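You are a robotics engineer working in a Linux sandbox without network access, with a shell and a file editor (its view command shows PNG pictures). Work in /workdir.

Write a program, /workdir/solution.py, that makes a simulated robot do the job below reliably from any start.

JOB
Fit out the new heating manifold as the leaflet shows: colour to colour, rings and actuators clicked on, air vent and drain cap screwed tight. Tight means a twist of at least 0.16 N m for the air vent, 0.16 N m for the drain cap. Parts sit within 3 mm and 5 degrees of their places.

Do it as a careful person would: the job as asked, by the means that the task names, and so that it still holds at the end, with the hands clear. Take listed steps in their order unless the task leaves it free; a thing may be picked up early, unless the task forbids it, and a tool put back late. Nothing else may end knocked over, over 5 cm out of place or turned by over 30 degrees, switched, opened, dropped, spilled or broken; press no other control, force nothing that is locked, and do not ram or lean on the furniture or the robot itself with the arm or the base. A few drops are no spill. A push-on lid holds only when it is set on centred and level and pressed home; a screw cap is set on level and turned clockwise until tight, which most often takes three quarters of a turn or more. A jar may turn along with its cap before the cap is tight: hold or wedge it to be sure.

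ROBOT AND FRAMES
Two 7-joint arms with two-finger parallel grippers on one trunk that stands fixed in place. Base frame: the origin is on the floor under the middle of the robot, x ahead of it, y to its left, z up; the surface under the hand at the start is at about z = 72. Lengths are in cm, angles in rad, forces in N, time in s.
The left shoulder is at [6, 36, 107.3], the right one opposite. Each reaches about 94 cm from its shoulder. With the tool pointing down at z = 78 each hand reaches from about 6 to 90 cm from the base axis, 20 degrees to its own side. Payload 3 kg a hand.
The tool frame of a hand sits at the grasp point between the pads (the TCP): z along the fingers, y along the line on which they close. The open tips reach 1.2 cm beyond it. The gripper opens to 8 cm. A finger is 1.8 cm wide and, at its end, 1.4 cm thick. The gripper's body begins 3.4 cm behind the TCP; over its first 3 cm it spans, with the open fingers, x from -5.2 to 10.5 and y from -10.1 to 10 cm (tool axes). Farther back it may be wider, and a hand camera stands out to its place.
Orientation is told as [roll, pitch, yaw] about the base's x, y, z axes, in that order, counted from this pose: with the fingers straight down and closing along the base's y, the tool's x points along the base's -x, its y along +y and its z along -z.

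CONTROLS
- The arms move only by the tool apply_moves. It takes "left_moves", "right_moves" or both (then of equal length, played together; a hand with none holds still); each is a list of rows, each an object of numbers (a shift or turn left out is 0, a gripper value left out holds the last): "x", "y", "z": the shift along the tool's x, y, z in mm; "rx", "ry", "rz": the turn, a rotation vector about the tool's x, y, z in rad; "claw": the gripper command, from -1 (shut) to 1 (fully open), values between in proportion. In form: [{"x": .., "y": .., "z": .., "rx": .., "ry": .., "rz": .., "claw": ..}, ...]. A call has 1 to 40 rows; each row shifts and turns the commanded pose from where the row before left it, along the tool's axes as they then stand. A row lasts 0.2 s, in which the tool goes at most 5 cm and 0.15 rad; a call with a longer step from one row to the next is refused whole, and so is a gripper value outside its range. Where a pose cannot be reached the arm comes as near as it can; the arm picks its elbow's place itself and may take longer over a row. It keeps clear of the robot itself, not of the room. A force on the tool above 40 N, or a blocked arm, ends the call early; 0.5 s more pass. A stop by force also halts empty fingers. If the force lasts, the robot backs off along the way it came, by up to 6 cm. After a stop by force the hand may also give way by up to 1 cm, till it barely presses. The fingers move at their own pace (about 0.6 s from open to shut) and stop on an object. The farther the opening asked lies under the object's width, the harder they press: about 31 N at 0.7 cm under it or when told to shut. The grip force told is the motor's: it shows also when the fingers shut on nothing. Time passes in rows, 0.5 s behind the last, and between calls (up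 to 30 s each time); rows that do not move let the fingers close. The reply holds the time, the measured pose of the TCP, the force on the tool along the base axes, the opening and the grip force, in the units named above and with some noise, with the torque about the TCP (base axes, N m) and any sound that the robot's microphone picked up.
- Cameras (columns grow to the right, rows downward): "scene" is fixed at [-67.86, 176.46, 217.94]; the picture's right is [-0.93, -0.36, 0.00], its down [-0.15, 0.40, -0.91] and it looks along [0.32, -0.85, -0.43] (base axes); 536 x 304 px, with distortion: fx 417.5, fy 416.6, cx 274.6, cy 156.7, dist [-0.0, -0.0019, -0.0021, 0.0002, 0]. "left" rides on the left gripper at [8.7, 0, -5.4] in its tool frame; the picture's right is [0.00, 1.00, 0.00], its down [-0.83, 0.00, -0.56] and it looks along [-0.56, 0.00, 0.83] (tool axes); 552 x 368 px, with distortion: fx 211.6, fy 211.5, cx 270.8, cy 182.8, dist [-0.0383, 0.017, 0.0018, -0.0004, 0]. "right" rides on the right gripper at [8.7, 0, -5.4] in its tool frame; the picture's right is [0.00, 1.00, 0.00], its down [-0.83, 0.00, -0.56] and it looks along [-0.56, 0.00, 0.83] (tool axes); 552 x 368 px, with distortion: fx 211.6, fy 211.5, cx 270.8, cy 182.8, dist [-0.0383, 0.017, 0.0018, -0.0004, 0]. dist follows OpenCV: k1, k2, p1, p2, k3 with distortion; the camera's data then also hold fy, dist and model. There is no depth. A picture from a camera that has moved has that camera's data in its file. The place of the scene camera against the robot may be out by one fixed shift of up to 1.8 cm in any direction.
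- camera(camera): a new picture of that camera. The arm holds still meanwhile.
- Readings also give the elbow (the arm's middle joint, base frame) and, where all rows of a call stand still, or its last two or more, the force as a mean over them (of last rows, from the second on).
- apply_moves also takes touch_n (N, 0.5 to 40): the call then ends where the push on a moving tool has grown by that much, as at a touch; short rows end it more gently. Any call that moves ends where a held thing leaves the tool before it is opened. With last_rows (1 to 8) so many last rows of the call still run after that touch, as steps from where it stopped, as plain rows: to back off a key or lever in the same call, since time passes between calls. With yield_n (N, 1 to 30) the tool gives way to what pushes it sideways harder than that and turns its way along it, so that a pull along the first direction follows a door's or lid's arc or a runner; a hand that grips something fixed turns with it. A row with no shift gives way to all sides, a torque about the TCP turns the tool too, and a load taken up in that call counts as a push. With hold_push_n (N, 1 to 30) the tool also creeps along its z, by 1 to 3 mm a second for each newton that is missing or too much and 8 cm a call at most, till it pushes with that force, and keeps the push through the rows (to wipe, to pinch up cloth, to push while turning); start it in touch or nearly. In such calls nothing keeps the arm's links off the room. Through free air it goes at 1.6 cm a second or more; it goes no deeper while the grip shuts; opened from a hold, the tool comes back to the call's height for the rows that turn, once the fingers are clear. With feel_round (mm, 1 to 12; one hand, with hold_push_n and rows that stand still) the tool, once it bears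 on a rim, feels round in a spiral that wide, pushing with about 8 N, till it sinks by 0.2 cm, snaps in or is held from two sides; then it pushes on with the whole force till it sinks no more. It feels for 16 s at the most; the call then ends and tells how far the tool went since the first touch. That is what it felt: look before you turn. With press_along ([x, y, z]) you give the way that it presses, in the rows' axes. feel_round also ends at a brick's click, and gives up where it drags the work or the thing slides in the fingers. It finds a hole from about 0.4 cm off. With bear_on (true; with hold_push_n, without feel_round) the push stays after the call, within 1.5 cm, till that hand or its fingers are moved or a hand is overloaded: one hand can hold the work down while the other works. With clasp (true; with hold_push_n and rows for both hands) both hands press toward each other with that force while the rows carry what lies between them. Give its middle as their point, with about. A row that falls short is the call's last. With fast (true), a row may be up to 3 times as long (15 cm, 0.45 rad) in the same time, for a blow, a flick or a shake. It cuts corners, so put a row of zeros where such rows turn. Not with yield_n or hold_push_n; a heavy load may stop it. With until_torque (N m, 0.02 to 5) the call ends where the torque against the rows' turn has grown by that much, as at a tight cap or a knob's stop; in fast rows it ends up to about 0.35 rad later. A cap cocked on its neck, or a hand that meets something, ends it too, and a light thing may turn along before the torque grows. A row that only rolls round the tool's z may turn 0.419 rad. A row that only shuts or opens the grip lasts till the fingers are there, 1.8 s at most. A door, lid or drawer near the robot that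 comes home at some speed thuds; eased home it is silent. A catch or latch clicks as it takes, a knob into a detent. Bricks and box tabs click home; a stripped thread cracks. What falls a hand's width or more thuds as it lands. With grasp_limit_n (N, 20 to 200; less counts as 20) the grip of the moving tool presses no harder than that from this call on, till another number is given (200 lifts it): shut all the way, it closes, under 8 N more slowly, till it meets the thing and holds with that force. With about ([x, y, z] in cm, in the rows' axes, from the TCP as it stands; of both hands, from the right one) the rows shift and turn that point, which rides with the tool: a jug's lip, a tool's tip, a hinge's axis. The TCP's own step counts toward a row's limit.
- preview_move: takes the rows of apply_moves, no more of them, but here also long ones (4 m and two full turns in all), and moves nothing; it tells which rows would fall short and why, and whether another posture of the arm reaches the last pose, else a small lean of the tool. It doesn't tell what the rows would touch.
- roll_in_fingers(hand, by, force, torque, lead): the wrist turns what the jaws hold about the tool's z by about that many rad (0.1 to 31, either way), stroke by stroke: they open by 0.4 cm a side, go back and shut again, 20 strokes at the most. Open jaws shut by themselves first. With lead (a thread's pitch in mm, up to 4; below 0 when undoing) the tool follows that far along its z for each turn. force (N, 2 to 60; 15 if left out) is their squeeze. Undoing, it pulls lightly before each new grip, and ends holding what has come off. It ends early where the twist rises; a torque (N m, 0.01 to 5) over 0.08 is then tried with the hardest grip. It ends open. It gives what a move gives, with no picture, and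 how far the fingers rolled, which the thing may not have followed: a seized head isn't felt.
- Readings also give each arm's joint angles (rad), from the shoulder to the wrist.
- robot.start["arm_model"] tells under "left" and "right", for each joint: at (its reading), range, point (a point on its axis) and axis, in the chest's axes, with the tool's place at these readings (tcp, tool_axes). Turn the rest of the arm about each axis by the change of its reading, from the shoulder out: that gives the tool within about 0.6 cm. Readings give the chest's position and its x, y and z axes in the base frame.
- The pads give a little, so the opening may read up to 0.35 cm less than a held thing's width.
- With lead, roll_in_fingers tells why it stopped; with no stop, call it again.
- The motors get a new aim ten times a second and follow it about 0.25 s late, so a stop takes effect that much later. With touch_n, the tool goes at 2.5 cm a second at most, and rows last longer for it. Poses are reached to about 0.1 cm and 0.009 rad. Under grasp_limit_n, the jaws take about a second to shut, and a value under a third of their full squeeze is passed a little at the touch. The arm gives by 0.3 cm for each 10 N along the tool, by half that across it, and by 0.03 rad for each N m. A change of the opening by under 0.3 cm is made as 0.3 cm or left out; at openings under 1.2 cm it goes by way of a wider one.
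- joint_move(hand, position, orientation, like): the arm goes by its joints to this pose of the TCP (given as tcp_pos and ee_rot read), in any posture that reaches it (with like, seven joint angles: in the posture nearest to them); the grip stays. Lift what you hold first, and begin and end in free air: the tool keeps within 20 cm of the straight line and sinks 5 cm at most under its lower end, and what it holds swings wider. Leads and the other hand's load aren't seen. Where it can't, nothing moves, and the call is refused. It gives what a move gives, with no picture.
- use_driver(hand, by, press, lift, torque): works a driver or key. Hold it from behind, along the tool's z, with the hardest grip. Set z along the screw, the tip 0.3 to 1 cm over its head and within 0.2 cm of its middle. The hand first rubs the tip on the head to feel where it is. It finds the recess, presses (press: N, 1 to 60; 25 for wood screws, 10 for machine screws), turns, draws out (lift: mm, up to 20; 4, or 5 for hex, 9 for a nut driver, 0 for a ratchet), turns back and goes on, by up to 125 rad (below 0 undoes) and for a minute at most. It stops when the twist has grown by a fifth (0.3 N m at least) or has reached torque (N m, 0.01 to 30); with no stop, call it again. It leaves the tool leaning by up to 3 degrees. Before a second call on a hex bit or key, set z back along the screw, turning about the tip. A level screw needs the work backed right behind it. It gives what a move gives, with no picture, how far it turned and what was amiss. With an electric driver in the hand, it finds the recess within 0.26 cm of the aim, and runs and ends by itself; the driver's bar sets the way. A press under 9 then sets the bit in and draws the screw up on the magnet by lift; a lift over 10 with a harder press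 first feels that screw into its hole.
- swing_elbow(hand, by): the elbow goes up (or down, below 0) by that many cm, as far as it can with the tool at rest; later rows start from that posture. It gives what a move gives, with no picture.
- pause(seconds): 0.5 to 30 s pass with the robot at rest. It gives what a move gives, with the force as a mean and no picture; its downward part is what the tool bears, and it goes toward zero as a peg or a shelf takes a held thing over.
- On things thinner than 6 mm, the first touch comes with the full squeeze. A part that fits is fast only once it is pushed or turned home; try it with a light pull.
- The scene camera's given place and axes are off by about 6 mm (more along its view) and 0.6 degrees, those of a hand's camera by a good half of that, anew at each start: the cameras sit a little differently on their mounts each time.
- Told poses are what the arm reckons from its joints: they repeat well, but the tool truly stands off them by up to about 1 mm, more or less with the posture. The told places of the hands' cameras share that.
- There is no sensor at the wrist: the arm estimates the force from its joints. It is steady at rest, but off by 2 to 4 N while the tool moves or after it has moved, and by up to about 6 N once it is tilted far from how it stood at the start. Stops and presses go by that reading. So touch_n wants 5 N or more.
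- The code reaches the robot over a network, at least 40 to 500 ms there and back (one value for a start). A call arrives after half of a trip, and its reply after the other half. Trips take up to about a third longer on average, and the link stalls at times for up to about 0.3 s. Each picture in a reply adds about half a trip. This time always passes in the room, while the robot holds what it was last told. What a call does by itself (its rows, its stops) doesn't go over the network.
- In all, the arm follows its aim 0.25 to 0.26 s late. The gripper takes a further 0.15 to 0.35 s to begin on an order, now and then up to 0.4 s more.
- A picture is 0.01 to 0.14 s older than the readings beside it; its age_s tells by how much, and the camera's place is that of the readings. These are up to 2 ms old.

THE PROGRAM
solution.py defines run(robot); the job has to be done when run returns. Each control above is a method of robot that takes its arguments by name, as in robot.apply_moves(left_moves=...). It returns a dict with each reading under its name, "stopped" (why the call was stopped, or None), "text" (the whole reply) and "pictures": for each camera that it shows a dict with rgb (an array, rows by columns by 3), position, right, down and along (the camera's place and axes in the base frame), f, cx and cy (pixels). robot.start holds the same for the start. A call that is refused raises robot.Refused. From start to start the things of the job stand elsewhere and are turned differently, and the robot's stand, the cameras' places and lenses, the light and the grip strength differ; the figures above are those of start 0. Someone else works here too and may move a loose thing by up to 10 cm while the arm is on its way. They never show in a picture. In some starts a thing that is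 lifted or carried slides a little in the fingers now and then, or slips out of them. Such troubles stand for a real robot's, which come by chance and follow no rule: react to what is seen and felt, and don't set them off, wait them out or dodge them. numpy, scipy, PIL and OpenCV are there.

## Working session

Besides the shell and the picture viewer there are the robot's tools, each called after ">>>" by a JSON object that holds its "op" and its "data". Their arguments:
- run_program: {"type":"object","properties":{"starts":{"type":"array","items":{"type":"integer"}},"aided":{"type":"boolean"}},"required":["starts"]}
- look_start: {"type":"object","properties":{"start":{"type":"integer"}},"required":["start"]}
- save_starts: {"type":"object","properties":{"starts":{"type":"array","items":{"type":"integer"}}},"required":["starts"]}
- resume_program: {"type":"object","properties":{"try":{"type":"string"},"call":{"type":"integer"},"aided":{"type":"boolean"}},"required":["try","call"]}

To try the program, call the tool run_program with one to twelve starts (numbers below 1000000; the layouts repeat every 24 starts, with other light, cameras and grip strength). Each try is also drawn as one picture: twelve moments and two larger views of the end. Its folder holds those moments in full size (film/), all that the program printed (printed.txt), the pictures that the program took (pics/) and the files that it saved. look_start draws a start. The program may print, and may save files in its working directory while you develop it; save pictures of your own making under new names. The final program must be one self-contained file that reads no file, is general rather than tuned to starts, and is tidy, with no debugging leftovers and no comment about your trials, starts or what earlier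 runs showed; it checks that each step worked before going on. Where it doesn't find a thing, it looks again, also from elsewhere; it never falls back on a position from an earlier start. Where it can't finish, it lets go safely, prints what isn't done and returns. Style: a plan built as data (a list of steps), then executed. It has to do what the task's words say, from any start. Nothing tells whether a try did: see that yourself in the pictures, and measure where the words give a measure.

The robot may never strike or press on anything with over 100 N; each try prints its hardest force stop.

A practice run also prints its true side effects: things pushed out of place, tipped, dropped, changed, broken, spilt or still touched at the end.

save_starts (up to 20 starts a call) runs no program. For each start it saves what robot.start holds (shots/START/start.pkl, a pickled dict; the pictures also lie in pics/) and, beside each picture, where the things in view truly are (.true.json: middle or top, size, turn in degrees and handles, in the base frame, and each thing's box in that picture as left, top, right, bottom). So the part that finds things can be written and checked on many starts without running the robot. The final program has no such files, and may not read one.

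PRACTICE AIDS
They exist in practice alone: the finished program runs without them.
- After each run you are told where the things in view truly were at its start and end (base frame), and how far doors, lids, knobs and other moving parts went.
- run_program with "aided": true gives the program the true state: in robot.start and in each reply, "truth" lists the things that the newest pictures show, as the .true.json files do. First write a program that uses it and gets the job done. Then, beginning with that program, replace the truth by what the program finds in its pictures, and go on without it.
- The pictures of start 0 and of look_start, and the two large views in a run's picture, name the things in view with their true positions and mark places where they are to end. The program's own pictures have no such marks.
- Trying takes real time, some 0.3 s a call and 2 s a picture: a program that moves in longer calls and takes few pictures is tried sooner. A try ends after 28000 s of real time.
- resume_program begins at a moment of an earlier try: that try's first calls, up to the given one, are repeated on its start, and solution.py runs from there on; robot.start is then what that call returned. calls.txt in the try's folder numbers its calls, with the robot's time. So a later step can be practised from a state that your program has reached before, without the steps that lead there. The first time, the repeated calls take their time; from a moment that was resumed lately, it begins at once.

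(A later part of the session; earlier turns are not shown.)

>>> {"op": "run_program", "data": {"starts": [82,83,102,73,74,75,76,77,79,80,81,88]}}

```text
start 82: the program ran to its end; ended at 1694 s after 1042 calls; force stops 0; side effects: none; picture: runs/029_start82/film.png
truly, at the start (base frame, cm): valve insert middle [79.5, 27.6, 74.4], turned -84.0 degrees; flow meter middle [67.3, -14.6, 75.7], turned -114.0 degrees; valve insert middle [69.1, 23.5, 74.4], turned 10.0 degrees; flow meter middle [67.1, -22.6, 75.7], turned 144.0 degrees; valve insert middle [90.6, 29.4, 73.0], turned 177.0 degrees; flow meter middle [76.1, -22.4, 75.7], turned -74.0 degrees; valve insert middle [85.0, 23.0, 74.4], turned -90.0 degrees; flow meter middle [85.0, -23.0, 75.7], turned -90.0 degrees; blue thermometer middle [67.6, 37.6, 74.3], turned -73.0 degrees; red thermometer middle [76.9, 46.9, 73.4], turned -155.0 degrees; red actuator middle [80.5, -36.5, 74.8], turned 36.0 degrees; locking ring middle [64.6, 29.8, 73.7], turned -90.0 degrees; yellow actuator middle [61.1, -31.6, 74.8], turned -43.0 degrees; locking ring middle [75.2, 20.8, 73.7], turned 124.0 degrees; green actuator middle [74.6, -27.9, 74.8], turned 83.0 degrees; locking ring middle [78.3, 31.8, 73.7], turned 87.0 degrees
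truly, at the end (base frame, cm): flow meter middle [82.7, -8.1, 80.2], turned 160.0 degrees; flow meter middle [82.8, -3.1, 80.2], turned -98.0 degrees; blue thermometer middle [71.3, 30.0, 74.3], turned -81.0 degrees; red thermometer middle [82.9, 12.9, 78.7], turned -94.0 degrees; red actuator middle [74.8, 7.0, 80.6], turned 146.0 degrees; locking ring middle [82.7, -3.1, 79.7], turned -46.0 degrees; yellow actuator middle [74.8, 2.0, 80.6], turned 134.0 degrees; locking ring middle [82.7, -8.1, 79.7], turned 145.0 degrees; green actuator middle [74.7, -3.0, 80.6], turned -112.0 degrees; blue actuator middle [74.7, -8.0, 80.6], turned -79.0 degrees; air vent middle [82.6, -14.1, 80.5], turned 141.0 degrees; drain cap middle [74.6, -14.0, 78.8], turned -72.0 degrees; soap bar drawer middle [63.8, -73.5, 77.6], slid to 0.0 (shut 0.0, open 27.0); hand towel middle [61.0, -80.0, 88.1], its own corners [[46.5, -103.1, 88.1], [76.4, -101.9, 88.1], [74.9, -57.6, 88.1], [45.0, -58.9, 88.1]], 100% lying open
truly, parts that move: soap bar drawer slides from 0 (shut) to 270 (open) mm: 0 at the start, 0 to 0 on the way, 0 at the end
blue thermometer: the manifold has moved
blue thermometer: the manifold has moved
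blue thermometer: the manifold has moved
blue thermometer: the manifold has moved
blue thermometer: the manifold has moved
Not done: blue thermometer

start 83: the program ran to its end; ended at 1613 s after 890 calls; force stops 0; side effects: none; picture: runs/029_start83/film.png
truly, at the start (base frame, cm): valve insert middle [62.4, 28.9, 74.4], turned 14.0 degrees; flow meter middle [66.8, -16.1, 75.7], turned -140.0 degrees; valve insert middle [91.5, 25.5, 73.5], turned 75.0 degrees; flow meter middle [71.4, -23.0, 75.7], turned -90.0 degrees; valve insert middle [70.7, 24.9, 74.4], turned 125.0 degrees; flow meter middle [67.7, -24.7, 75.7], turned -167.0 degrees; valve insert middle [92.3, 28.7, 73.0], turned 162.0 degrees; flow meter middle [78.3, -25.3, 75.7], turned 130.0 degrees; blue thermometer middle [77.3, 34.7, 74.3], turned 172.0 degrees; red thermometer middle [82.7, 44.5, 73.4], turned -153.0 degrees; red actuator middle [78.2, -36.6, 75.5], turned -90.0 degrees; locking ring middle [66.5, 30.1, 73.7], turned 0.0 degrees; yellow actuator middle [64.8, -29.9, 74.8], turned 164.0 degrees; locking ring middle [71.4, 29.8, 73.7], turned -90.0 degrees; green actuator middle [84.4, -28.3, 74.8], turned 146.0 degrees; locking ring middle [78.4, 26.2, 73.7], turned -102.0 degrees
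truly, at the end (base frame, cm): flow meter middle [82.9, 7.0, 80.2], turned -99.0 degrees; flow meter middle [82.8, 2.0, 80.2], turned -100.0 degrees; flow meter middle [82.8, -8.0, 80.2], turned -158.0 degrees; flow meter middle [82.8, -3.0, 80.2], turned 114.0 degrees; blue thermometer middle [74.8, 13.0, 78.7], turned 154.0 degrees; red thermometer middle [82.9, 12.9, 78.7], turned 160.0 degrees; red actuator middle [74.8, 7.0, 80.6], turned -54.0 degrees; locking ring middle [82.8, -8.0, 79.7], turned 71.0 degrees; yellow actuator middle [74.8, 2.0, 80.6], turned -132.0 degrees; locking ring middle [82.8, -3.0, 79.7], turned -26.0 degrees; green actuator middle [74.8, -3.0, 80.6], turned 130.0 degrees; locking ring middle [82.8, 2.0, 79.7], turned -97.0 degrees; blue actuator middle [74.8, -8.0, 80.6], turned 8.0 degrees; locking ring middle [82.8, 7.0, 79.7], turned 36.0 degrees; air vent middle [82.8, -14.0, 80.5], turned 118.0 degrees; drain cap middle [74.8, -14.0, 78.8], turned -94.0 degrees
drain cap: things have moved near the blue actuator

start 102: the program ran to its end; ended at 1804 s after 962 calls; force stops 1, the hardest at 40 N; side effects: none; picture: runs/029_start102/film.png
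truly, at the start (base frame, cm): valve insert middle [65.8, 31.7, 74.4], turned 80.0 degrees; flow meter middle [67.0, 2.0, 75.7], turned 177.0 degrees; valve insert middle [82.4, 26.1, 74.4], turned 156.0 degrees; flow meter middle [71.4, -18.0, 75.7], turned -90.0 degrees; valve insert middle [78.2, 28.0, 74.4], turned -90.0 degrees; flow meter middle [78.2, -18.0, 75.7], turned -90.0 degrees; valve insert middle [91.5, 33.9, 73.5], turned 136.0 degrees; flow meter middle [83.6, -27.0, 75.7], turned 41.0 degrees; blue thermometer middle [71.4, 41.6, 74.3], turned -90.0 degrees; red thermometer middle [85.3, 41.5, 74.3], turned 178.0 degrees; red actuator middle [77.8, -33.3, 74.8], turned 40.0 degrees; locking ring middle [63.7, 36.9, 73.7], turned -171.0 degrees; yellow actuator middle [61.3, -24.6, 74.8], turned -13.0 degrees; locking ring middle [79.4, 35.3, 73.7], turned -177.0 degrees; green actuator middle [85.0, -31.6, 75.5], turned -90.0 degrees; locking ring middle [88.0, 29.2, 73.7], turned 178.0 degrees
truly, at the end (base frame, cm): flow meter middle [82.9, 11.8, 80.2], turned -149.0 degrees; flow meter middle [82.8, 6.8, 80.2], turned -113.0 degrees; flow meter middle [82.8, 1.8, 80.2], turned -116.0 degrees; flow meter middle [82.8, -3.1, 80.2], turned 5.0 degrees; blue thermometer middle [74.9, 17.9, 78.7], turned -116.0 degrees; red thermometer middle [82.9, 17.8, 78.7], turned 114.0 degrees; red actuator middle [74.9, 11.9, 80.6], turned 150.0 degrees; locking ring middle [82.8, 1.9, 79.7], turned 172.0 degrees; yellow actuator middle [74.8, 6.9, 80.6], turned -168.0 degrees; locking ring middle [82.9, 11.9, 79.7], turned 178.0 degrees; green actuator middle [74.8, 1.9, 80.6], turned -61.0 degrees; locking ring middle [82.8, -3.1, 79.7], turned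 -113.0 degrees; blue actuator middle [74.8, -3.1, 80.6], turned -70.0 degrees; locking ring middle [82.8, 6.9, 79.7], turned -92.0 degrees; air vent middle [82.7, -9.1, 80.5], turned -162.0 degrees; drain cap middle [74.7, -9.1, 78.8], turned -96.0 degrees
truly, parts that move: soap bar drawer slides from 0 (shut) to 270 (open) mm: 0 at the start, 0 to 0 on the way, 0 at the end
locking ring: the part slipped out of the fingers
blue actuator: the part slipped out of the fingers
blue actuator: the part slipped out of the fingers

start 73: the program ran to its end; ended at 1310 s after 805 calls; force stops 0; side effects: none; picture: runs/029_start73/film.png
truly, at the start (base frame, cm): valve insert middle [66.6, 23.8, 74.4], turned -99.0 degrees; flow meter middle [65.4, -32.8, 75.7], turned 108.0 degrees; valve insert middle [71.3, 26.8, 74.4], turned 147.0 degrees; flow meter middle [71.4, -23.0, 75.7], turned -90.0 degrees; valve insert middle [79.1, 26.4, 74.4], turned -4.0 degrees; flow meter middle [76.3, -25.5, 75.7], turned 64.0 degrees; valve insert middle [83.1, 24.1, 74.4], turned 56.0 degrees; flow meter middle [85.0, -23.0, 75.7], turned -90.0 degrees; blue thermometer middle [61.9, 18.8, 74.3], turned -89.0 degrees; red thermometer middle [78.5, 38.5, 74.3], turned -24.0 degrees; red actuator middle [78.2, -36.6, 75.5], turned -90.0 degrees; locking ring middle [62.4, 31.2, 73.7], turned 44.0 degrees; yellow actuator middle [64.0, -8.7, 74.8], turned 101.0 degrees; locking ring middle [90.2, 25.1, 73.3], turned -119.0 degrees; green actuator middle [85.0, -36.6, 75.5], turned -90.0 degrees; locking ring middle [79.9, 31.1, 73.7], turned 14.0 degrees
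truly, at the end (base frame, cm): flow meter middle [82.8, -8.1, 80.2], turned 126.0 degrees; flow meter middle [82.8, 1.9, 80.2], turned -98.0 degrees; flow meter middle [82.8, -3.0, 80.2], turned 48.0 degrees; flow meter middle [82.8, 6.9, 80.2], turned -96.0 degrees; blue thermometer middle [74.9, 13.0, 78.7], turned -85.0 degrees; red thermometer middle [82.9, 13.0, 78.7], turned -58.0 degrees; red actuator middle [74.8, 7.0, 80.6], turned -51.0 degrees; locking ring middle [82.8, 1.9, 79.7], turned 34.0 degrees; yellow actuator middle [74.8, 2.0, 80.6], turned -140.0 degrees; locking ring middle [82.7, -8.1, 79.7], turned -63.0 degrees; green actuator middle [74.8, -3.0, 80.6], turned -58.0 degrees; locking ring middle [82.8, 6.9, 79.7], turned 17.0 degrees; blue actuator middle [74.7, -8.0, 80.6], turned -128.0 degrees; locking ring middle [82.8, -3.1, 79.7], turned 24.0 degrees; air vent middle [82.7, -14.1, 80.5], turned 137.0 degrees; drain cap middle [74.7, -14.0, 78.8], turned -152.0 degrees
red actuator: the part slipped out of the fingers

start 74: the program ran to its end; ended at 1434 s after 815 calls; force stops 0; side effects: none; picture: runs/029_start74/film.png
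truly, at the start (base frame, cm): valve insert middle [81.1, 26.4, 74.4], turned -136.0 degrees; flow meter middle [87.1, -27.3, 75.7], turned 176.0 degrees; valve insert middle [74.3, 28.9, 74.4], turned -178.0 degrees; flow meter middle [71.4, -18.0, 75.7], turned -90.0 degrees; valve insert middle [87.5, 36.9, 74.4], turned -172.0 degrees; flow meter middle [78.2, -18.0, 75.7], turned -90.0 degrees; valve insert middle [91.9, 35.5, 73.5], turned 86.0 degrees; flow meter middle [83.0, -23.7, 75.7], turned 171.0 degrees; blue thermometer middle [63.6, 13.0, 74.3], turned 141.0 degrees; red thermometer middle [81.0, 43.8, 74.3], turned 147.0 degrees; red actuator middle [78.2, -31.6, 75.5], turned -90.0 degrees; locking ring middle [67.0, 36.0, 73.7], turned -179.0 degrees; yellow actuator middle [62.0, -11.6, 74.8], turned 56.0 degrees; locking ring middle [82.4, 35.9, 73.7], turned -95.0 degrees; green actuator middle [85.0, -34.7, 74.8], turned -178.0 degrees; locking ring middle [65.5, 31.2, 73.7], turned 128.0 degrees
truly, at the end (base frame, cm): flow meter middle [82.8, -3.0, 80.2], turned 170.0 degrees; flow meter middle [82.9, 12.0, 80.2], turned -116.0 degrees; flow meter middle [82.9, 7.0, 80.2], turned -109.0 degrees; blue thermometer middle [74.9, 18.0, 78.7], turned 136.0 degrees; red thermometer middle [82.9, 18.0, 78.7], turned 105.0 degrees; red actuator middle [74.9, 12.0, 80.6], turned -69.0 degrees; locking ring middle [82.8, 2.0, 79.7], turned 173.0 degrees; yellow actuator middle [74.8, 7.0, 80.6], turned -157.0 degrees; locking ring middle [82.9, 12.0, 79.7], turned -101.0 degrees; green actuator middle [74.8, 2.0, 80.6], turned 144.0 degrees; locking ring middle [82.8, 7.0, 79.7], turned 151.0 degrees; blue actuator middle [74.8, -3.0, 80.6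], turned -61.0 degrees; locking ring middle [82.8, -3.0, 79.7], turned 158.0 degrees; air vent middle [82.8, -9.0, 80.5], turned -89.0 degrees; drain cap middle [74.8, -9.0, 78.8], turned 98.0 degrees; hand towel middle [61.0, -75.0, 88.1], its own corners [[46.5, -98.1, 88.1], [76.4, -96.9, 88.1], [74.9, -52.6, 88.1], [45.0, -53.9, 88.1]], 100% lying open
truly, parts that move: soap bar drawer slides from 0 (shut) to 270 (open) mm: 0 at the start, 0 to 0 on the way, 0 at the end; moth block drawer slides from 0 (shut) to 270 (open) mm: 0 at the start, 0 to 0 on the way, 0 at the end
locking ring: the fingers did not close on the locking ring

start 75: the program ran to its end; ended at 1599 s after 800 calls; force stops 0; side effects: none; picture: runs/029_start75/film.png
truly, at the start (base frame, cm): valve insert middle [62.5, 29.0, 74.4], turned 21.0 degrees; flow meter middle [61.0, -22.7, 75.7], turned 124.0 degrees; valve insert middle [71.4, 28.0, 74.4], turned -90.0 degrees; flow meter middle [73.8, -20.1, 75.7], turned 29.0 degrees; valve insert middle [86.5, 37.7, 74.4], turned -175.0 degrees; flow meter middle [78.2, -18.0, 75.7], turned -90.0 degrees; valve insert middle [67.0, 29.9, 74.4], turned 5.0 degrees; flow meter middle [83.1, -24.1, 75.7], turned -111.0 degrees; blue thermometer middle [62.9, 19.2, 74.3], turned -93.0 degrees; red thermometer middle [85.3, 48.0, 73.4], turned -143.0 degrees; red actuator middle [78.2, -31.6, 75.5], turned -90.0 degrees; locking ring middle [64.6, 34.8, 73.7], turned -90.0 degrees; yellow actuator middle [62.1, -28.4, 74.8], turned 72.0 degrees; locking ring middle [87.2, 29.8, 73.7], turned -122.0 degrees; green actuator middle [67.7, -22.7, 74.8], turned 67.0 degrees; locking ring middle [80.2, 32.1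, 73.7], turned 18.0 degrees
truly, at the end (base frame, cm): flow meter middle [82.9, 11.9, 80.2], turned 143.0 degrees; flow meter middle [82.9, 6.9, 80.2], turned -106.0 degrees; flow meter middle [82.7, -3.2, 80.2], turned -132.0 degrees; blue thermometer middle [74.9, 18.0, 78.7], turned -85.0 degrees; red thermometer middle [83.0, 17.8, 78.7], turned 167.0 degrees; red actuator middle [74.9, 11.9, 80.6], turned -64.0 degrees; locking ring middle [82.8, 1.9, 79.7], turned -97.0 degrees; yellow actuator middle [74.8, 6.9, 80.6], turned 174.0 degrees; locking ring middle [82.8, 6.9, 79.7], turned 176.0 degrees; green actuator middle [74.8, 1.9, 80.6], turned -109.0 degrees; locking ring middle [82.9, 11.9, 79.7], turned 62.0 degrees; blue actuator middle [74.8, -3.1, 80.6], turned 146.0 degrees; locking ring middle [82.8, -3.1, 79.7], turned -13.0 degrees; air vent middle [82.7, -9.1, 80.5], turned -58.0 degrees; drain cap middle [74.7, -9.1, 78.8], turned 69.0 degrees; hand towel middle [61.0, -75.0, 88.1], its own corners [[46.5, -98.1, 88.1], [76.4, -96.9, 88.1], [74.9, -52.6, 88.1], [45.0, -53.9, 88.1]], 100% lying open
blue actuator: the part slipped out of the fingers

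start 76: the program ran to its end; ended at 1950 s after 1183 calls; force stops 0; side effects: none; picture: runs/029_start76/film.png
truly, at the start (base frame, cm): valve insert middle [66.7, 23.3, 74.4], turned -15.0 degrees; flow meter middle [68.3, -8.7, 75.7], turned -13.0 degrees; valve insert middle [71.4, 23.0, 74.4], turned -90.0 degrees; flow meter middle [71.2, -31.9, 75.7], turned 68.0 degrees; valve insert middle [76.3, 23.9, 74.4], turned -45.0 degrees; flow meter middle [71.9, -28.0, 75.7], turned 176.0 degrees; valve insert middle [90.6, 26.5, 73.0], turned 96.0 degrees; flow meter middle [85.0, -23.0, 75.7], turned -90.0 degrees; blue thermometer middle [66.1, 38.5, 74.3], turned -139.0 degrees; red thermometer middle [83.5, 47.0, 73.4], turned 150.0 degrees; red actuator middle [77.7, -39.6, 74.8], turned 12.0 degrees; locking ring middle [63.8, 31.1, 73.7], turned 35.0 degrees; yellow actuator middle [65.4, -18.4, 74.8], turned 11.0 degrees; locking ring middle [71.4, 29.8, 73.7], turned -90.0 degrees; green actuator middle [85.0, -36.6, 75.5], turned -90.0 degrees; locking ring middle [78.2, 29.8, 73.7], turned -90.0 degrees
truly, at the end (base frame, cm): flow meter middle [82.9, 6.9, 80.2], turned 13.0 degrees; flow meter middle [82.8, -8.0, 80.2], turned 79.0 degrees; flow meter middle [82.8, -3.1, 80.2], turned 179.0 degrees; flow meter middle [82.8, 1.9, 80.2], turned -109.0 degrees; blue thermometer middle [74.9, 13.0, 78.7], turned -160.0 degrees; red thermometer middle [82.8, 13.0, 78.7], turned 110.0 degrees; red actuator middle [74.8, 7.0, 80.6], turned 111.0 degrees; locking ring middle [82.8, -3.1, 79.7], turned 111.0 degrees; yellow actuator middle [74.8, 2.0, 80.6], turned 136.0 degrees; locking ring middle [82.8, 1.9,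 79.7], turned -91.0 degrees; green actuator middle [74.8, -3.0, 80.6], turned -59.0 degrees; locking ring middle [82.8, 6.9, 79.7], turned -83.0 degrees; blue actuator middle [74.8, -8.0, 80.6], turned -113.0 degrees; locking ring middle [82.8, -8.1, 79.7], turned -49.0 degrees; air vent middle [82.7, -14.1, 80.5], turned 42.0 degrees; drain cap middle [74.7, -14.0, 78.8], turned 68.0 degrees
truly, parts that move: soap bar drawer slides from 0 (shut) to 270 (open) mm: 0 at the start, 0 to 0 on the way, 0 at the end; moth block drawer slides from 0 (shut) to 270 (open) mm: 0 at the start, 0 to 0 on the way, 0 at the end
air vent: the part slipped out of the fingers
air vent: the part slipped out of the fingers
locking ring: things have moved near the locking ring
locking ring: the part slipped out of the fingers
valve insert: the fingers did not close on the valve insert
valve insert: the part slipped out of the fingers
valve insert: the part slipped out of the fingers
red actuator: the fingers did not close on the red actuator
red actuator: the part slipped out of the fingers

start 77: the program ran to its end; ended at 1365 s after 785 calls; force stops 0; side effects: none; picture: runs/029_start77/film.png
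truly, at the start (base frame, cm): valve insert middle [67.5, 22.5, 74.4], turned -78.0 degrees; flow meter middle [63.6, -6.6, 75.7], turned -46.0 degrees; valve insert middle [88.9, 31.2, 74.4], turned -84.0 degrees; flow meter middle [71.4, -23.0, 75.7], turned -90.0 degrees; valve insert middle [63.1, 26.0, 74.4], turned -161.0 degrees; flow meter middle [80.1, -25.1, 75.7], turned 47.0 degrees; valve insert middle [86.3, 24.6, 74.4], turned -159.0 degrees; flow meter middle [85.0, -23.0, 75.7], turned -90.0 degrees; blue thermometer middle [61.4, 18.2, 74.3], turned 42.0 degrees; red thermometer middle [76.6, 43.6, 73.4], turned -119.0 degrees; red actuator middle [67.3, -28.5, 74.8], turned -176.0 degrees; locking ring middle [65.0, 32.3, 73.7], turned -130.0 degrees; yellow actuator middle [64.4, -18.2, 74.8], turned 67.0 degrees; locking ring middle [71.9, 31.0, 73.7], turned 159.0 degrees; green actuator middle [84.0, -32.6, 74.8], turned -79.0 degrees; locking ring middle [78.2, 29.8, 73.7], turned -90.0 degrees
truly, at the end (base frame, cm): flow meter middle [82.8, 6.8, 80.2], turned -15.0 degrees; flow meter middle [82.6, -8.1, 80.2], turned -85.0 degrees; flow meter middle [82.7, -3.2, 80.2], turned 31.0 degrees; flow meter middle [82.8, 1.8, 80.2], turned -111.0 degrees; blue thermometer middle [75.0, 12.9, 78.7], turned 52.0 degrees; red thermometer middle [82.9, 12.9, 78.7], turned -160.0 degrees; red actuator middle [74.8, 6.9, 80.6], turned 159.0 degrees; locking ring middle [82.7, -8.2, 79.7], turned -29.0 degrees; yellow actuator middle [74.8, 1.9, 80.6], turned 131.0 degrees; locking ring middle [82.7, -3.2, 79.7], turned -125.0 degrees; green actuator middle [74.7, -3.1, 80.6], turned 112.0 degrees; locking ring middle [82.8, 6.8, 79.7], turned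 -102.0 degrees; blue actuator middle [74.7, -8.1, 80.6], turned 169.0 degrees; locking ring middle [82.8, 1.8, 79.7], turned -119.0 degrees; air vent middle [82.6, -14.2, 80.5], turned -56.0 degrees; drain cap middle [74.6, -14.1, 78.8], turned 29.0 degrees
truly, parts that move: soap bar drawer slides from 0 (shut) to 270 (open) mm: 0 at the start, 0 to 0 on the way, 0 at the end

start 79: the program ran to its end; ended at 1687 s after 1016 calls; force stops 0; side effects: none; picture: runs/029_start79/film.png
truly, at the start (base frame, cm): valve insert middle [91.3, 24.4, 73.5], turned -46.0 degrees; flow meter middle [61.5, -14.0, 75.7], turned 93.0 degrees; valve insert middle [90.2, 19.7, 73.5], turned -172.0 degrees; flow meter middle [72.5, -30.3, 75.7], turned 78.0 degrees; valve insert middle [82.4, 16.3, 74.4], turned 7.0 degrees; flow meter middle [67.7, -28.7, 75.7], turned -36.0 degrees; valve insert middle [82.3, 21.0, 74.4], turned 167.0 degrees; flow meter middle [85.0, -28.0, 75.7], turned -90.0 degrees; blue thermometer middle [63.2, 34.6, 74.3], turned -110.0 degrees; red thermometer middle [77.6, 40.9, 73.4], turned 132.0 degrees; red actuator middle [78.2, -41.6, 75.5], turned -90.0 degrees; locking ring middle [74.1, 16.5, 73.7], turned -75.0 degrees; yellow actuator middle [62.6, -34.6, 74.8], turned -128.0 degrees; locking ring middle [71.4, 24.8, 73.7], turned -90.0 degrees; green actuator middle [85.0, -41.6, 75.5], turned -90.0 degrees; locking ring middle [68.7, 18.6, 73.7], turned -130.0 degrees
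truly, at the end (base frame, cm): flow meter middle [82.8, -8.0, 80.2], turned 77.0 degrees; flow meter middle [82.8, -12.9, 80.2], turned -44.0 degrees; flow meter middle [82.8, -3.0, 80.2], turned -108.0 degrees; blue thermometer middle [71.5, 25.2, 74.3], turned -126.0 degrees; red thermometer middle [82.8, 8.0, 78.7], turned 96.0 degrees; red actuator middle [74.8, 2.0, 80.6], turned -60.0 degrees; locking ring middle [82.8, 2.0, 79.7], turned -83.0 degrees; yellow actuator middle [74.8, -3.0, 80.6], turned -112.0 degrees; locking ring middle [82.8, -8.0, 79.7], turned -72.0 degrees; green actuator middle [74.8, -8.0, 80.6], turned -68.0 degrees; locking ring middle [82.8, -3.0, 79.7], turned -104.0 degrees; blue actuator middle [74.8, -13.0, 80.6], turned -130.0 degrees; locking ring middle [82.8, -13.0, 79.7], turned -125.0 degrees; air vent middle [82.7, -19.0, 80.5], turned 179.0 degrees; drain cap middle [74.7, -19.0, 78.8], turned -80.0 degrees; soap bar drawer middle [63.8, -78.5, 77.6], slid to 0.0 (shut 0.0, open 27.0)
truly, parts that move: soap bar drawer slides from 0 (shut) to 270 (open) mm: 0 at the start, 0 to 0 on the way, 0 at the end
blue thermometer: the manifold has moved
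blue thermometer: the manifold has moved
blue thermometer: the manifold has moved
blue thermometer: the manifold has moved
blue thermometer: the manifold has moved
Not done: blue thermometer

start 80: the program ran to its end; ended at 1578 s after 868 calls; force stops 0; side effects: none; picture: runs/029_start80/film.png
truly, at the start (base frame, cm): valve insert middle [64.6, 18.0, 74.4], turned -90.0 degrees; flow meter middle [60.9, -5.0, 75.7], turned 14.0 degrees; valve insert middle [82.7, 16.7, 74.4], turned -109.0 degrees; flow meter middle [71.4, -28.0, 75.7], turned -90.0 degrees; valve insert middle [77.7, 26.7, 74.4], turned -27.0 degrees; flow meter middle [78.2, -28.0, 75.7], turned -90.0 degrees; valve insert middle [91.4, 27.2, 73.5], turned -123.0 degrees; flow meter middle [85.0, -28.0, 75.7], turned -90.0 degrees; blue thermometer middle [65.9, 13.0, 74.3], turned -128.0 degrees; red thermometer middle [79.8, 40.1, 73.4], turned 28.0 degrees; red actuator middle [78.2, -41.6, 75.5], turned -90.0 degrees; locking ring middle [64.6, 24.8, 73.7], turned -90.0 degrees; yellow actuator middle [65.3, -36.3, 74.8], turned 41.0 degrees; locking ring middle [74.6, 20.3, 73.7], turned 34.0 degrees; green actuator middle [85.0, -41.6, 75.5], turned -90.0 degrees; locking ring middle [82.6, 23.7, 73.7], turned 73.0 degrees
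truly, at the end (base frame, cm): flow meter middle [82.9, 1.9, 80.2], turned 43.0 degrees; flow meter middle [82.7, -13.0, 80.2], turned -98.0 degrees; flow meter middle [82.9, -8.0, 80.2], turned -80.0 degrees; flow meter middle [82.9, -3.0, 80.2], turned -94.0 degrees; blue thermometer middle [75.0, 7.9, 78.7], turned -118.0 degrees; red thermometer middle [83.0, 8.0, 78.7], turned 0.0 degrees; red actuator middle [74.9, 2.0, 80.6], turned -51.0 degrees; locking ring middle [82.9, -3.1, 79.7], turned -70.0 degrees; yellow actuator middle [74.9, -3.0, 80.6], turned -120.0 degrees; locking ring middle [82.8, -8.1, 79.7], turned 77.0 degrees; green actuator middle [74.8, -8.0, 80.6], turned -75.0 degrees; locking ring middle [82.9, 1.9, 79.7], turned 65.0 degrees; blue actuator middle [74.8, -13.0, 80.6], turned -72.0 degrees; locking ring middle [82.8, -13.1, 79.7], turned -99.0 degrees; air vent middle [82.8, -19.1, 80.5], turned 151.0 degrees; drain cap middle [74.8, -19.0, 78.8], turned -28.0 degrees
flow meter: things have moved near the flow meter
locking ring: the fingers did not close on the locking ring

start 81: the program ran to its end; ended at 1795 s after 910 calls; force stops 0; side effects: none; picture: runs/029_start81/film.png
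truly, at the start (base frame, cm): valve insert middle [64.6, 23.0, 74.4], turned -90.0 degrees; flow meter middle [64.3, -4.6, 75.7], turned 130.0 degrees; valve insert middle [84.0, 27.6, 74.4], turned 27.0 degrees; flow meter middle [69.6, -26.2, 75.7], turned 165.0 degrees; valve insert middle [88.5, 31.9, 74.4], turned -178.0 degrees; flow meter middle [69.5, -32.2, 75.7], turned 5.0 degrees; valve insert middle [81.7, 20.9, 74.4], turned -23.0 degrees; flow meter middle [83.1, -24.3, 75.7], turned 6.0 degrees; blue thermometer middle [69.9, 33.6, 74.3], turned -157.0 degrees; red thermometer middle [75.5, 42.2, 73.8], turned -177.0 degrees; red actuator middle [79.3, -37.5, 74.8], turned 54.0 degrees; locking ring middle [64.6, 29.8, 73.7], turned -90.0 degrees; yellow actuator middle [64.5, -34.8, 74.8], turned 42.0 degrees; locking ring middle [70.0, 27.3, 73.7], turned 40.0 degrees; green actuator middle [85.0, -36.6, 75.5], turned -90.0 degrees; locking ring middle [76.6, 25.2, 73.7], turned -126.0 degrees
truly, at the end (base frame, cm): flow meter middle [82.9, 6.9, 80.2], turned 156.0 degrees; flow meter middle [82.8, -3.1, 80.2], turned 151.0 degrees; flow meter middle [82.8, -8.1, 80.2], turned 55.0 degrees; flow meter middle [82.8, 1.9, 80.2], turned -8.0 degrees; blue thermometer middle [75.0, 13.0, 78.7], turned -177.0 degrees; red thermometer middle [82.9, 13.0, 78.7], turned 29.0 degrees; red actuator middle [74.9, 7.0, 80.6], turned 139.0 degrees; locking ring middle [82.8, -3.1, 79.7], turned -51.0 degrees; yellow actuator middle [74.8, 2.0, 80.6], turned 125.0 degrees; locking ring middle [82.8, 1.9, 79.7], turned 53.0 degrees; green actuator middle [74.8, -3.0, 80.6], turned -63.0 degrees; locking ring middle [82.9, 6.9, 79.7], turned -120.0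 degrees; blue actuator middle [74.8, -8.0, 80.6], turned -81.0 degrees; locking ring middle [82.8, -8.1, 79.7], turned 1.0 degrees; air vent middle [82.7, -14.1, 80.5], turned 156.0 degrees; drain cap middle [74.7, -14.0, 78.8], turned -78.0 degrees
truly, parts that move: soap bar drawer slides from 0 (shut) to 270 (open) mm: 0 at the start, 0 to 0 on the way, 0 at the end
flow meter: the part slipped out of the fingers
locking ring: the fingers did not close on the locking ring

start 88: the program ran to its end; ended at 1648 s after 833 calls; force stops 0; side effects: none; picture: runs/029_start88/film.png
truly, at the start (base frame, cm): valve insert middle [65.5, 20.2, 74.4], turned -161.0 degrees; flow meter middle [64.4, 2.8, 75.7], turned -65.0 degrees; valve insert middle [92.5, 24.3, 73.0], turned 27.0 degrees; flow meter middle [71.4, -28.0, 75.7], turned -90.0 degrees; valve insert middle [78.2, 18.0, 74.4], turned -90.0 degrees; flow meter middle [83.8, -32.0, 75.7], turned -5.0 degrees; valve insert middle [85.0, 18.0, 74.4], turned -90.0 degrees; flow meter middle [85.0, -28.0, 75.7], turned -90.0 degrees; blue thermometer middle [60.8, 30.1, 74.3], turned -108.0 degrees; red thermometer middle [84.1, 40.1, 73.4], turned -70.0 degrees; red actuator middle [78.2, -38.4, 74.8], turned -29.0 degrees; locking ring middle [64.6, 24.8, 73.7], turned -90.0 degrees; yellow actuator middle [64.7, -16.4, 74.8], turned -14.0 degrees; locking ring middle [71.4, 24.8, 73.7], turned -90.0 degrees; green actuator middle [85.0, -41.6, 75.5], turned -90.0 degrees; locking ring middle [76.7, 22.6, 73.7], turned 52.0 degrees
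truly, at the end (base frame, cm): flow meter middle [82.9, 1.9, 80.2], turned -41.0 degrees; flow meter middle [82.9, -8.1, 80.2], turned -81.0 degrees; flow meter middle [82.9, -13.1, 80.2], turned -5.0 degrees; flow meter middle [82.9, -3.1, 80.2], turned -109.0 degrees; blue thermometer middle [75.0, 8.0, 78.7], turned -117.0 degrees; red thermometer middle [82.9, 7.9, 78.7], turned -95.0 degrees; red actuator middle [74.9, 2.0, 80.6], turned 143.0 degrees; locking ring middle [82.9, -3.0, 79.7], turned -79.0 degrees; yellow actuator middle [74.9, -3.0, 80.6], turned 93.0 degrees; locking ring middle [82.9, -8.0, 79.7], turned -71.0 degrees; green actuator middle [74.9, -8.0, 80.6], turned -74.0 degrees; locking ring middle [82.9, 2.0, 79.7], turned 58.0 degrees; blue actuator middle [74.9, -13.0, 80.6], turned -111.0 degrees; locking ring middle [82.9, -13.0, 79.7], turned -124.0 degrees; air vent middle [82.9, -19.0, 80.5], turned -69.0 degrees; drain cap middle [74.9, -19.0, 78.8], turned 2.0 degrees
truly, parts that move: soap bar drawer slides from 0 (shut) to 270 (open) mm: 0 at the start, 0 to 0 on the way, 0 at the end
```

```bash
cd /workdir && for s in 82 79; do echo == $s; grep -n "" runs/029_start$s/log.txt | awk '/red thermometer/{f=1} f' | head -40 | cut -c1-200; done; cat src/d_world.py
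```

```text
== 82
7:     new red thermometer [76.91 47.15 73.73] 3.86 [8.74 0.8 ]
8:     new yellow actuator [ 61.13 -31.48  74.78] 90.0 [11.72  0.57]
9:     new blue thermometer [67.52 37.87 74.3 ] 0.0 [8.28 0.75]
10:     new locking ring [64.59 30.04 73.7 ] 0.0 [6.11 0.8 ]
11:     new locking ring [84.94 30.07 73.7 ] 0.0 [6.03 0.8 ]
12:     new locking ring [78.24 32.05 73.7 ] 0.0 [6.13 0.78]
13:     new locking ring [75.17 21.06 73.7 ] 0.0 [6.03 0.77]
14:     new flow meter [ 76.2  -22.35  75.75] 0.0 [4.66 0.71]
15:     new flow meter [ 67.2  -22.54  75.75] 0.0 [4.23 0.7 ]
16:     new flow meter [ 67.38 -14.53  75.75] 0.0 [4.08 0.69]
17:     new drain cap [ 67.37 -30.43  73.8 ] 0.0 [4.18 0.56]
18:     new flow meter [ 85.08 -22.96  75.75] 0.0 [3.97 0.58]
19:     new valve insert [90.5  29.65 73.05] 80.0 [3.26 0.66]
20:     new valve insert [79.49 27.84 74.45] 0.0 [3.15 0.67]
21:     new valve insert [84.98 23.29 74.45] 0.0 [2.9  0.58]
22:     new valve insert [69.13 23.7  74.45] 0.0 [2.69 0.56]
23:   >> yellow actuator right [ 61.13 -31.48  74.78] set down [66.4  -5.43 72.9 ] 6.15 lean 37.5 52.5 calls 30
24:   pick 0.6 0.71 shift [-0.12  0.07  0.01] tilt [0. 0. 0.] q [-0.47  0.68  0.42  1.85  0.28  1.09 -2.4 ]
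25:   grip 3.69 of 3.7 off [0.02 0.   0.02] F [ 0.4  1.  -2.5]
26:   hold 0.63 shift [ 0.   -0.07  0.25] tilt [-0.01  0.  ] q [ 0.94  0.88 -0.35  1.66 -0.92  0.86 -0.88]
27:   down [0.02 0.   0.06]  F [-0.6  0.3  2.4]
28:   >> drain cap right [ 67.37 -30.43  73.8 ] fit [ 74.9  -13.93  77.95] 0.68 lean 0.26 0.26 calls 43
29:   pick 0.72 0.81 shift [-0.03 -0.03  0.  ] tilt [0. 0. 0.] q [ 0.04  0.6   0.04  1.96 -0.04  0.59 -1.16]
30:   bore 0.82 0.97743976 0.027007904
31:   grip 2.68 of 2.68 off [-0.03  0.02 -0.04] F [-0.1 -0.3 -0.5]
32:   hold 0.92 shift [-0.04 -0.02  0.04] tilt [0. 0.] q [ 0.15  0.88  0.21  1.43 -0.22  0.86 -1.68]
33:   outline 0.75 [-0.05  0.01  0.  ]
34:   touch 5.55 [-0.09 -0.06] F [ 0.3  0.8 -2.6] 
35:   stroke 0 -0.1 T 0.02 open 0.01 twist 0.01 F [-1.2 -1.5 -0.1] [ 0.1  1.2 -0.5] False 
36:   stroke 1 -0.2 T 0.1 open 0.09 twist 0.01 F [2.9 3.7 0.4] [-0.9  0.9  0.2] False 
37:   stroke 2 -0.29 T 0.01 open 0.0 twist 0.01 F [ 4.4  5.  -1.4] [-0.7  1.  -1.6] False 
38:   stroke 3 -0.29 T -0.06 open -0.04 twist -0.02 F [-3.   0.9 -0.7] [ 1.3  0.6 -0.8] False 
39:   stroke 4 -0.25 T -0.01 open -0.01 twist 0.0 F [0.1 2.4 0.4] [-0.7  2.4 -2.2] False 
40:   stroke 5 -0.36 T -0.1 open -0.02 twist -0.08 F [ 0.3  3.8 -2.7] [-0.6  1.2 -1.7] False 
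41:   stroke 6 -0.4 T -0.04 open 0.04 twist -0.08 F [-2.8  1.4 -0.4] [-0.2  1.8  0.9] False 
42:   stroke 7 -0.4 T -0.04 open -0.05 twist 0.01 F [ 0.5 -0.6 -1.5] [-0.4 -0.2 -0.6] False 
43:   stroke 8 -0.46 T 0.35 open 0.08 twist 0.27 F [-2.2 -2.4  0.4] [ 0.6  1.7 -0.9] False 
44:   stroke 9 -0.58 T -0.25 open 0.04 twist -0.29 F [ 0.2 -0.4 -1.9] [0.6 0.8 0. ] True 
45:   stroke 10 -0.62 T -0.13 open -0.08 twist -0.05 F [-1.2  4.5 -1.7] [ 0.   1.4 -0.6] True 
46:   outline 0.76 [-0.04 -0.02  0.  ]
== 79
8:     new red thermometer [77.74 40.96 73.4 ] 0.0 [8.44 0.75]
9:     new blue thermometer [63.24 34.58 74.3 ] 0.0 [7.67 0.73]
10:     new locking ring [86.14 27.33 73.7 ] 0.0 [6.53 0.83]
11:     new locking ring [68.81 18.62 73.7 ] 0.0 [6.32 0.8 ]
12:     new locking ring [71.44 24.78 73.7 ] 0.0 [6.23 0.81]
13:     new locking ring [74.17 16.52 73.7 ] 0.0 [6.08 0.77]
14:     new flow meter [ 72.65 -30.23  75.75] 0.0 [4.23 0.71]
15:     new drain cap [ 71.53 -34.73  73.8 ] 0.0 [4.62 0.64]
16:     new flow meter [ 61.6  -13.93  75.75] 0.0 [3.91 0.64]
17:     new valve insert [82.44 16.38 74.45] 0.0 [3.46 0.66]
18:     new flow meter [ 85.11 -27.95  75.75] 0.0 [3.75 0.57]
19:     new valve insert [90.3  19.8  73.55] 0.0 [3.3  0.63]
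20:     new valve insert [82.38 21.05 74.45] 0.0 [3.27 0.63]
21:     new flow meter [ 67.82 -28.58  75.75] 0.0 [3.5  0.55]
22:     new valve insert [91.4  24.48 73.55] 0.0 [2.76 0.52]
23:   >> drain cap right [ 71.53 -34.73  73.8 ] fit [ 74.93 -18.89  77.95] 0.63 lean 0.26 0.26 calls 30
24:   pick 0.82 0.87 shift [-0.14  0.1   0.  ] tilt [0. 0. 0.] q [-0.16  0.7   0.19  1.78 -0.2   0.67 -1.26]
25:   bore 0.81 1.0230148 0.03150434
26:   grip 2.69 of 2.68 off [ 0.02 -0.11 -0.01] F [-0.3 -1.5 -0.8]
27:   hold 0.93 shift [-0.08  0.01  0.07] tilt [0. 0.] q [-0.03  0.86  0.34  1.5  -0.35  0.85 -1.67]
28:   outline 0.7 [-0.18  0.09  0.  ]
29:   touch 5.86 [0.03 0.  ] F [ 0.4 -1.7 -0.3] 
30:   touch 5.64 [-0.04 -0.05] F [-2.  -1.3 -3.8] 
31:   stroke 0 -0.04 T -0.03 open -0.02 twist -0.01 F [ 9.3  0.4 -3.9] [ 0.9 -1.2  1.1] False 
32:   stroke 1 -0.2 T -0.04 open -0.05 twist 0.01 F [8.2 0.7 0.2] [ 0.1 -0.2  0.4] False 
33:   stroke 2 -0.28 T 0.07 open 0.04 twist 0.03 F [ 5.8  0.3 -1.8] [-0.8 -0.4 -2. ] False 
34:   stroke 3 -0.32 T -0.02 open -0.02 twist 0.0 F [7.3 0.2 0.4] [ 0.2 -0.8  0.4] False 
35:   stroke 4 -0.4 T -0.02 open -0.03 twist 0.01 F [ 4.5 -1.6 -1.4] [-1.5 -1.5 -1.5] False 
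36:   stroke 5 -0.44 T 0.11 open 0.1 twist 0.01 F [ 4.1 -0.1  0.2] [-1.8 -2.   0.1] False 
37:   stroke 6 -0.48 T -0.01 open -0.01 twist 0.0 F [ 3.6  2.6 -0.5] [0.4 0.6 0.4] False 
38:   stroke 7 -0.53 T -0.1 open -0.12 twist 0.02 F [ 7.8 -0.4 -0.1] [-0.2  0.2  0.2] False 
39:   stroke 8 -0.47 T -0.01 open 0.04 twist -0.05 F [ 2.3 -3.3 -0.2] [ 0.1 -1.5 -1.5] False 
40:   stroke 9 -0.59 T -0.25 open -0.04 twist -0.21 F [-1.3  1.1 -0.2] [-1.4 -0.6 -0.6] True 
41:   stroke 10 -0.62 T -0.15 open 0.03 twist -0.18 F [-0.8 -1.   0.5] [-0.9 -1.6  0.4] True 
42:   stroke 11 -0.61 T -0.31 open -0.1 twist -0.21 F [-0.9 -2.2  0.5] [ 0.1 -1.4  0. ] True 
43:   outline 0.7 [0.08 0.08 0.  ]
44:   seated 0.82 proud -0.09
45:   >> air vent right [ 78.1  -32.79  74.43] set down [69.51 12.2  74.43] 10.72 lean 15.0 0.26 calls 126
46:   pick 0.9 0.79 shift [0.05 0.3  0.  ] tilt [0.02 0.02 0.  ] q [ 0.06  1.02  0.04  1.12 -0.2   1.21 -0.58]
47:   grip 5.18 of 5.27 off [-0.02  0.07  0.05] F [-0.4 -1.2 -0.6]

# ---------------------------------------------------------------- keeping track

# How freely a part may shift and turn while it is measured.
RESTING, LEANING = (0.3, 0.3, 0.01, 0.003, 0.003, 0.15), (0.3, 0.3, 0.15, 0.15, 0.15, 0.15)
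HELD, SEATED = (0.12, 0.12, 0.4, 0.03, 0.03, 0.03), (0.03, 0.03, 0.5, 0.01, 0.01, 0.01)


def headings(tilt):
    return np.arange(0, 2 * np.pi, np.pi / 6) if tilt % 180 else [0]


def nearest(views, point, scene):
    """The closest views that show the point."""
    return sorted((view for view in views if view.shows(point, scene)),
                  key=lambda view: np.linalg.norm(view.eye - point))[:5]


class World:
    """What is known of the table: the poses of the board and the manifold, and the parts that have been found."""

    def __init__(self, manifold):
        self.board, self.manifold, self.parts = manifold, manifold, []

    def scene(self, without=()):
        return join([placed(MANIFOLD, self.manifold), placed(BENCH, self.board)]
                    + [part.solids for part in self.parts if part not in without])

    def ground(self, points):
        """Height of the board, or of the table beside it, under the points."""
        local = within(np.linalg.inv(self.board), points) - BOARD["at"][0]
        return self.board[2, 3] - BOARD_THICKNESS * (abs(local[..., :2]) > BOARD["half"][0, :2]).any(-1)

    def on_manifold(self, point):
        return gap(placed(MANIFOLD, self.manifold), point) < 2.5

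    def resting(self, kind, point, height, tilt, heading):
        """The pose in which a part rests on the ground, with its axis at that height over the point."""
        axes = turn(UP * heading) @ turn((0, tilt, 0))
        shape = kind.shape
        lowest = (shape["at"][:, 2] * math.cos(tilt) - shape["half"][:, 2] * abs(math.cos(tilt))
                  - shape["half"][:, 0] * math.sin(tilt)).min()
        foot = point - axes[:, 2] * height
        foot[2] = self.ground(foot + axes[:, 2] * kind.height / 2) - lowest
        return pose(foot, axes)

    def settle(self, part):
        """Take a part that was measured close to one of its resting poses as being in it."""
        axis, part.at_rest = part.pose[:3, 2], False
        for tilt in np.radians((0, 180) + part.kind.side_rests):
            rest = self.resting(part.kind, part.middle, part.kind.height / 2, tilt, math.atan2(axis[1], axis[0]))
            if abs(part.tilt - tilt) < 0.12 and abs(Part(part.kind, rest).middle[2] - part.middle[2]) < 0.3:
                part.pose, part.at_rest = rest, True

    def support(self, part, views, scene):
        """Mean area by which the views speak for the part, and its share of the area seen."""
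        gain, area = np.transpose([view.evidence(part, scene) for view in views])
        if area.max() < 1.5:
            return 0, 0
        return (gain * area).sum() / area.sum(), gain.sum() / area.sum()

    def patches(self, views, colours):
        """Places above the table where the views agree on a colour that nothing known explains."""
        scene = self.scene()
        grid = np.stack(np.meshgrid(np.arange(-23.5, 24, 0.5), np.arange(-58, 59, 0.5), 0, indexing="ij"), -1)
        grid = within(self.board, grid)
        grid[..., 2] = self.ground(grid)
        grid = grid + np.arange(0.5, 9, 0.8)[:, None] * UP
        votes, seen = np.zeros(grid.shape[:3] + (ANY + 1,), np.float32), np.full(grid.shape[:3], 0.5)
        for view in views:
            pixel, inside = view.project(grid)
            distance = np.linalg.norm(grid - view.eye, axis=-1)
            inside &= distance < 42
            cell = np.rint(pixel[inside] / 2).astype(int) @ (1, 1000)
            _, sample, back = np.unique(cell, return_index=True, return_inverse=True)
            known = join([scene, view.hand])
            depth, index = (a[back] for a in cast(known, view.eye, unit(grid[inside][sample] - view.eye)))
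            odds = view.odds_at(pixel[inside])
            odds[np.arange(len(odds)), known["colour"][index]] = 0
            clear = (distance[inside] < depth) & (index >= 0)
            votes[inside] += odds * clear[:, None]
            seen[inside] += clear
        for colour in colours:
            share = ndimage.gaussian_filter(votes[..., colour] / seen, (1.2, 1.2, 0.6), mode="constant")
            peaks = np.argwhere((share == ndimage.maximum_filter(share, (5, 5, 7))) & (share > 0.22))
            for peak in sorted(map(tuple, peaks), key=lambda peak: -share[peak])[:25]:
                yield colour, grid[peak]

    def climb(self, part, views, scene):
        """Shift and swivel a part in coarse steps for as long as the views like it better."""
        steps = np.diag([0.7, 0.7, 0, 0, 0, 0.35])[[0, 1, 5] if 0.1 < part.tilt < 3 else [0, 1]]
        best = self.support(part, views, scene)[0], part
        for _ in range(5):
            trials = [Part(part.kind, nudged(part.pose, step, part.middle)) for step in (*steps, *-steps)]
            best = max([best] + [(self.support(trial, views, scene)[0], trial) for trial in trials], key=first)
            if best[1] is part:
                break
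            part = best[1]
        return part

    def fit(self, part, views, scene):
        """The part as it suits the views best near its pose; one that lies is also tried end for end."""
        part, fits = self.climb(part, views[:3], scene), []
        trials = [part.pose]
        if 1.2 < part.tilt < 1.9:
            trials.append(nudged(part.pose, np.pi * np.eye(6)[5], part.middle))
        for where in trials:
            for reaches, spread in (((7, 5), (0.6, 0.6, 0.1, 0.03, 0.03, 0.3)), ((3, 2), (0.3, 0.3, 0.2, 0.1, 0.1, 0.1))):
                where = align(part.kind.shape, where, views, scene, spread, reaches)
            fits.append((self.support(Part(part.kind, where), views, scene)[0], Part(part.kind, where)))
        return max(fits, key=first)

    def guess(self, kind, colour, point, views, scene):
        """The best pose in which a part of that kind could make the colour patch at the point."""
        mark, guesses = kind.marks[colour], []
        for tilt in (0, 180) + kind.side_rests:
            poses = [self.resting(kind, point, mark, math.radians(tilt), heading) for heading in headings(tilt)]
            if self.on_manifold(point):
                poses += [pose(point - where[:3, 2] * mark, where[:3, :3]) for where in poses]
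            part = max((Part(kind, where) for where in poses), key=lambda part: self.support(part, views[:3], scene)[0])
            if self.support(part, views, scene)[1] > 0:
                gain, part = self.fit(part, views, scene)
                if gap(scene, part.middle) < math.hypot(kind.radius, kind.height / 2) + 0.3:
                    guesses.append((gain * (1.05 if tilt == 0 else 1), part))
        return max(guesses, key=first, default=(0, None))[1]

    def merit(self, part, views, scene):
        """How well the views bear out the part's pose, by its area and by its outline."""
        outline = np.mean([view.outline_match(part.solids, scene) for view in views])
        return self.support(part, views, scene)[0] * outline

    def reconsider(self, part, views):
        """Try the part in every resting pose on its spot; True if one suits the views far better and is taken."""
        kind, scene, trials = part.kind, self.scene([part]), []
        for tilt in (0, 180) + kind.side_rests:
            for heading in headings(tilt):
                rest = self.resting(kind, part.middle, kind.height / 2, math.radians(tilt), heading)
                trial = self.climb(Part(kind, rest), views, scene)
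                trial.pose = align(kind.shape, trial.pose, views, scene, (0.5, 0.5, 0.05, 0.02, 0.02, 0.3), (8, 5, 3, 2))
                trials.append((self.merit(trial, views, scene) * (1.05 if tilt == 0 else 1), trial))
        merit, best = max(trials, key=first)
        if merit < 1.5 * self.merit(part, views, scene) or self.support(best, views, scene)[1] < 0.35:
            return False
        log("reconsidered", kind.name, part.middle, part.pose[:3, 2], "to", best.middle, best.pose[:3, 2], merit, self.merit(part, views, scene))  # DEV
        part.pose = best.pose
        self.settle(part)
        return True

    def search_seat(self, kind, seat, views):
        """Add a part of this kind if the views show one standing on the seat."""
        scene = self.scene()
        near = nearest(views, raised(seat, kind.height)[:3, 3], scene)
        if near:
            part = Part(kind, align(kind.shape, raised(seat, 0.3), near, scene, SEATED, (7, 5, 3, 2)))
            part.score = self.support(part, near, scene)[1], np.mean([view.outline_match(part.solids, scene) for view in near])  # DEV
            log("on seat?", kind.name, np.array(part.score), part.pose[2, 3] - seat[2, 3])  # DEV
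            if part.stands_on(seat) and self.support(part, near, scene)[1] > 0.04:
                self.parts.append(part)

    def search(self, wanted, views):
        """Find parts of the wanted kinds in the views and add them; the best supported go first."""
        wanted, scene, guesses, added = list(wanted), self.scene(), {}, []
        for colour, point in self.patches(views, sorted({colour for kind in wanted for colour in kind.marks})):
            near = nearest(views, point, scene)
            for kind in dict.fromkeys(wanted):
                if colour in kind.marks and len(near) > 1:
                    guesses[self.guess(kind, colour, point, near, scene)] = near
        guesses.pop(None, None)
        while True:
            scene = self.scene()
            scores = {part: self.support(part, near, scene) for part, near in guesses.items()
                      if part.kind in wanted and gap(scene[scene["colour"] != WOOD], part.middle) > 0.3}
            good = [part for part, (_, share) in scores.items() if share > 0.35]
            if not good:
                break
            added.append(max(good, key=lambda part: np.prod(scores[part]) * (0.4 if self.on_manifold(part.middle) else 1)))
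            added[-1].score = scores[added[-1]]  # DEV
            self.parts.append(added[-1])
            wanted.remove(added[-1].kind)
        for part in added:
            part.pose = align(part.kind.shape, part.pose, guesses[part], self.scene([part]), (0.3,) * 6, (3, 2, 2))
            part.raw = part.pose  # DEV
            self.settle(part)
            self.reconsider(part, guesses[part][:3])

    def review(self, views):
        """Measure the loose parts anew and forget those that the views no longer bear out."""
        for part in [part for part in self.parts if not part.fitted]:
            scene = self.scene([part])
            near = nearest(views, part.middle, scene)
            if near:
                part.pose = align(part.kind.shape, part.pose, near, scene, (0.3,) * 6, (5, 3, 2))
                self.settle(part)
            if not near or self.support(part, near, scene)[1] < 0.4:
                self.parts.remove(part)

    def track(self, part, view, spread):
        """Measure a part from close by, and tell how well the view bears it out."""
        scene = self.scene([part])
        part.pose = align(part.kind.shape, part.pose, [view], scene, spread, (8, 5, 3, 2, 2))
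        return self.support(part, [view], scene)[1]

    def has_changed(self, view):
        """Whether a loose part that the view should show plainly has gone."""
        for part in self.parts:
            if not part.fitted and np.linalg.norm(part.middle - view.eye) < 28:
                gain, area = view.evidence(part, self.scene([part]))
                if area > 3 and gain < -0.4 * area:
                    log("gone", part.kind.name, part.middle, gain, area)  # DEV
                    return True
        return False

    def move_manifold(self, where):
        for part in self.parts:
            if part.fitted:
                part.pose = where @ np.linalg.inv(self.manifold) @ part.pose
        self.manifold = where

    def track_manifold(self, views):
        """Measure the manifold anew; False if no view bears it out."""
        rest = self.scene()[len(MANIFOLD):]
        where = align(MANIFOLD, self.manifold, views, rest, (0.3, 0.3, 1e-4, 1e-4, 1e-4, 0.01), (8, 5, 3, 2))
        log("outline", max(view.outline_match(placed(MANIFOLD, where), rest) for view in views), where[:3, 3] - self.manifold[:3, 3])  # DEV
        if all(view.outline_match(placed(MANIFOLD, where), rest) < 0.45 for view in views):
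            return False
        self.move_manifold(where)
        return True
```

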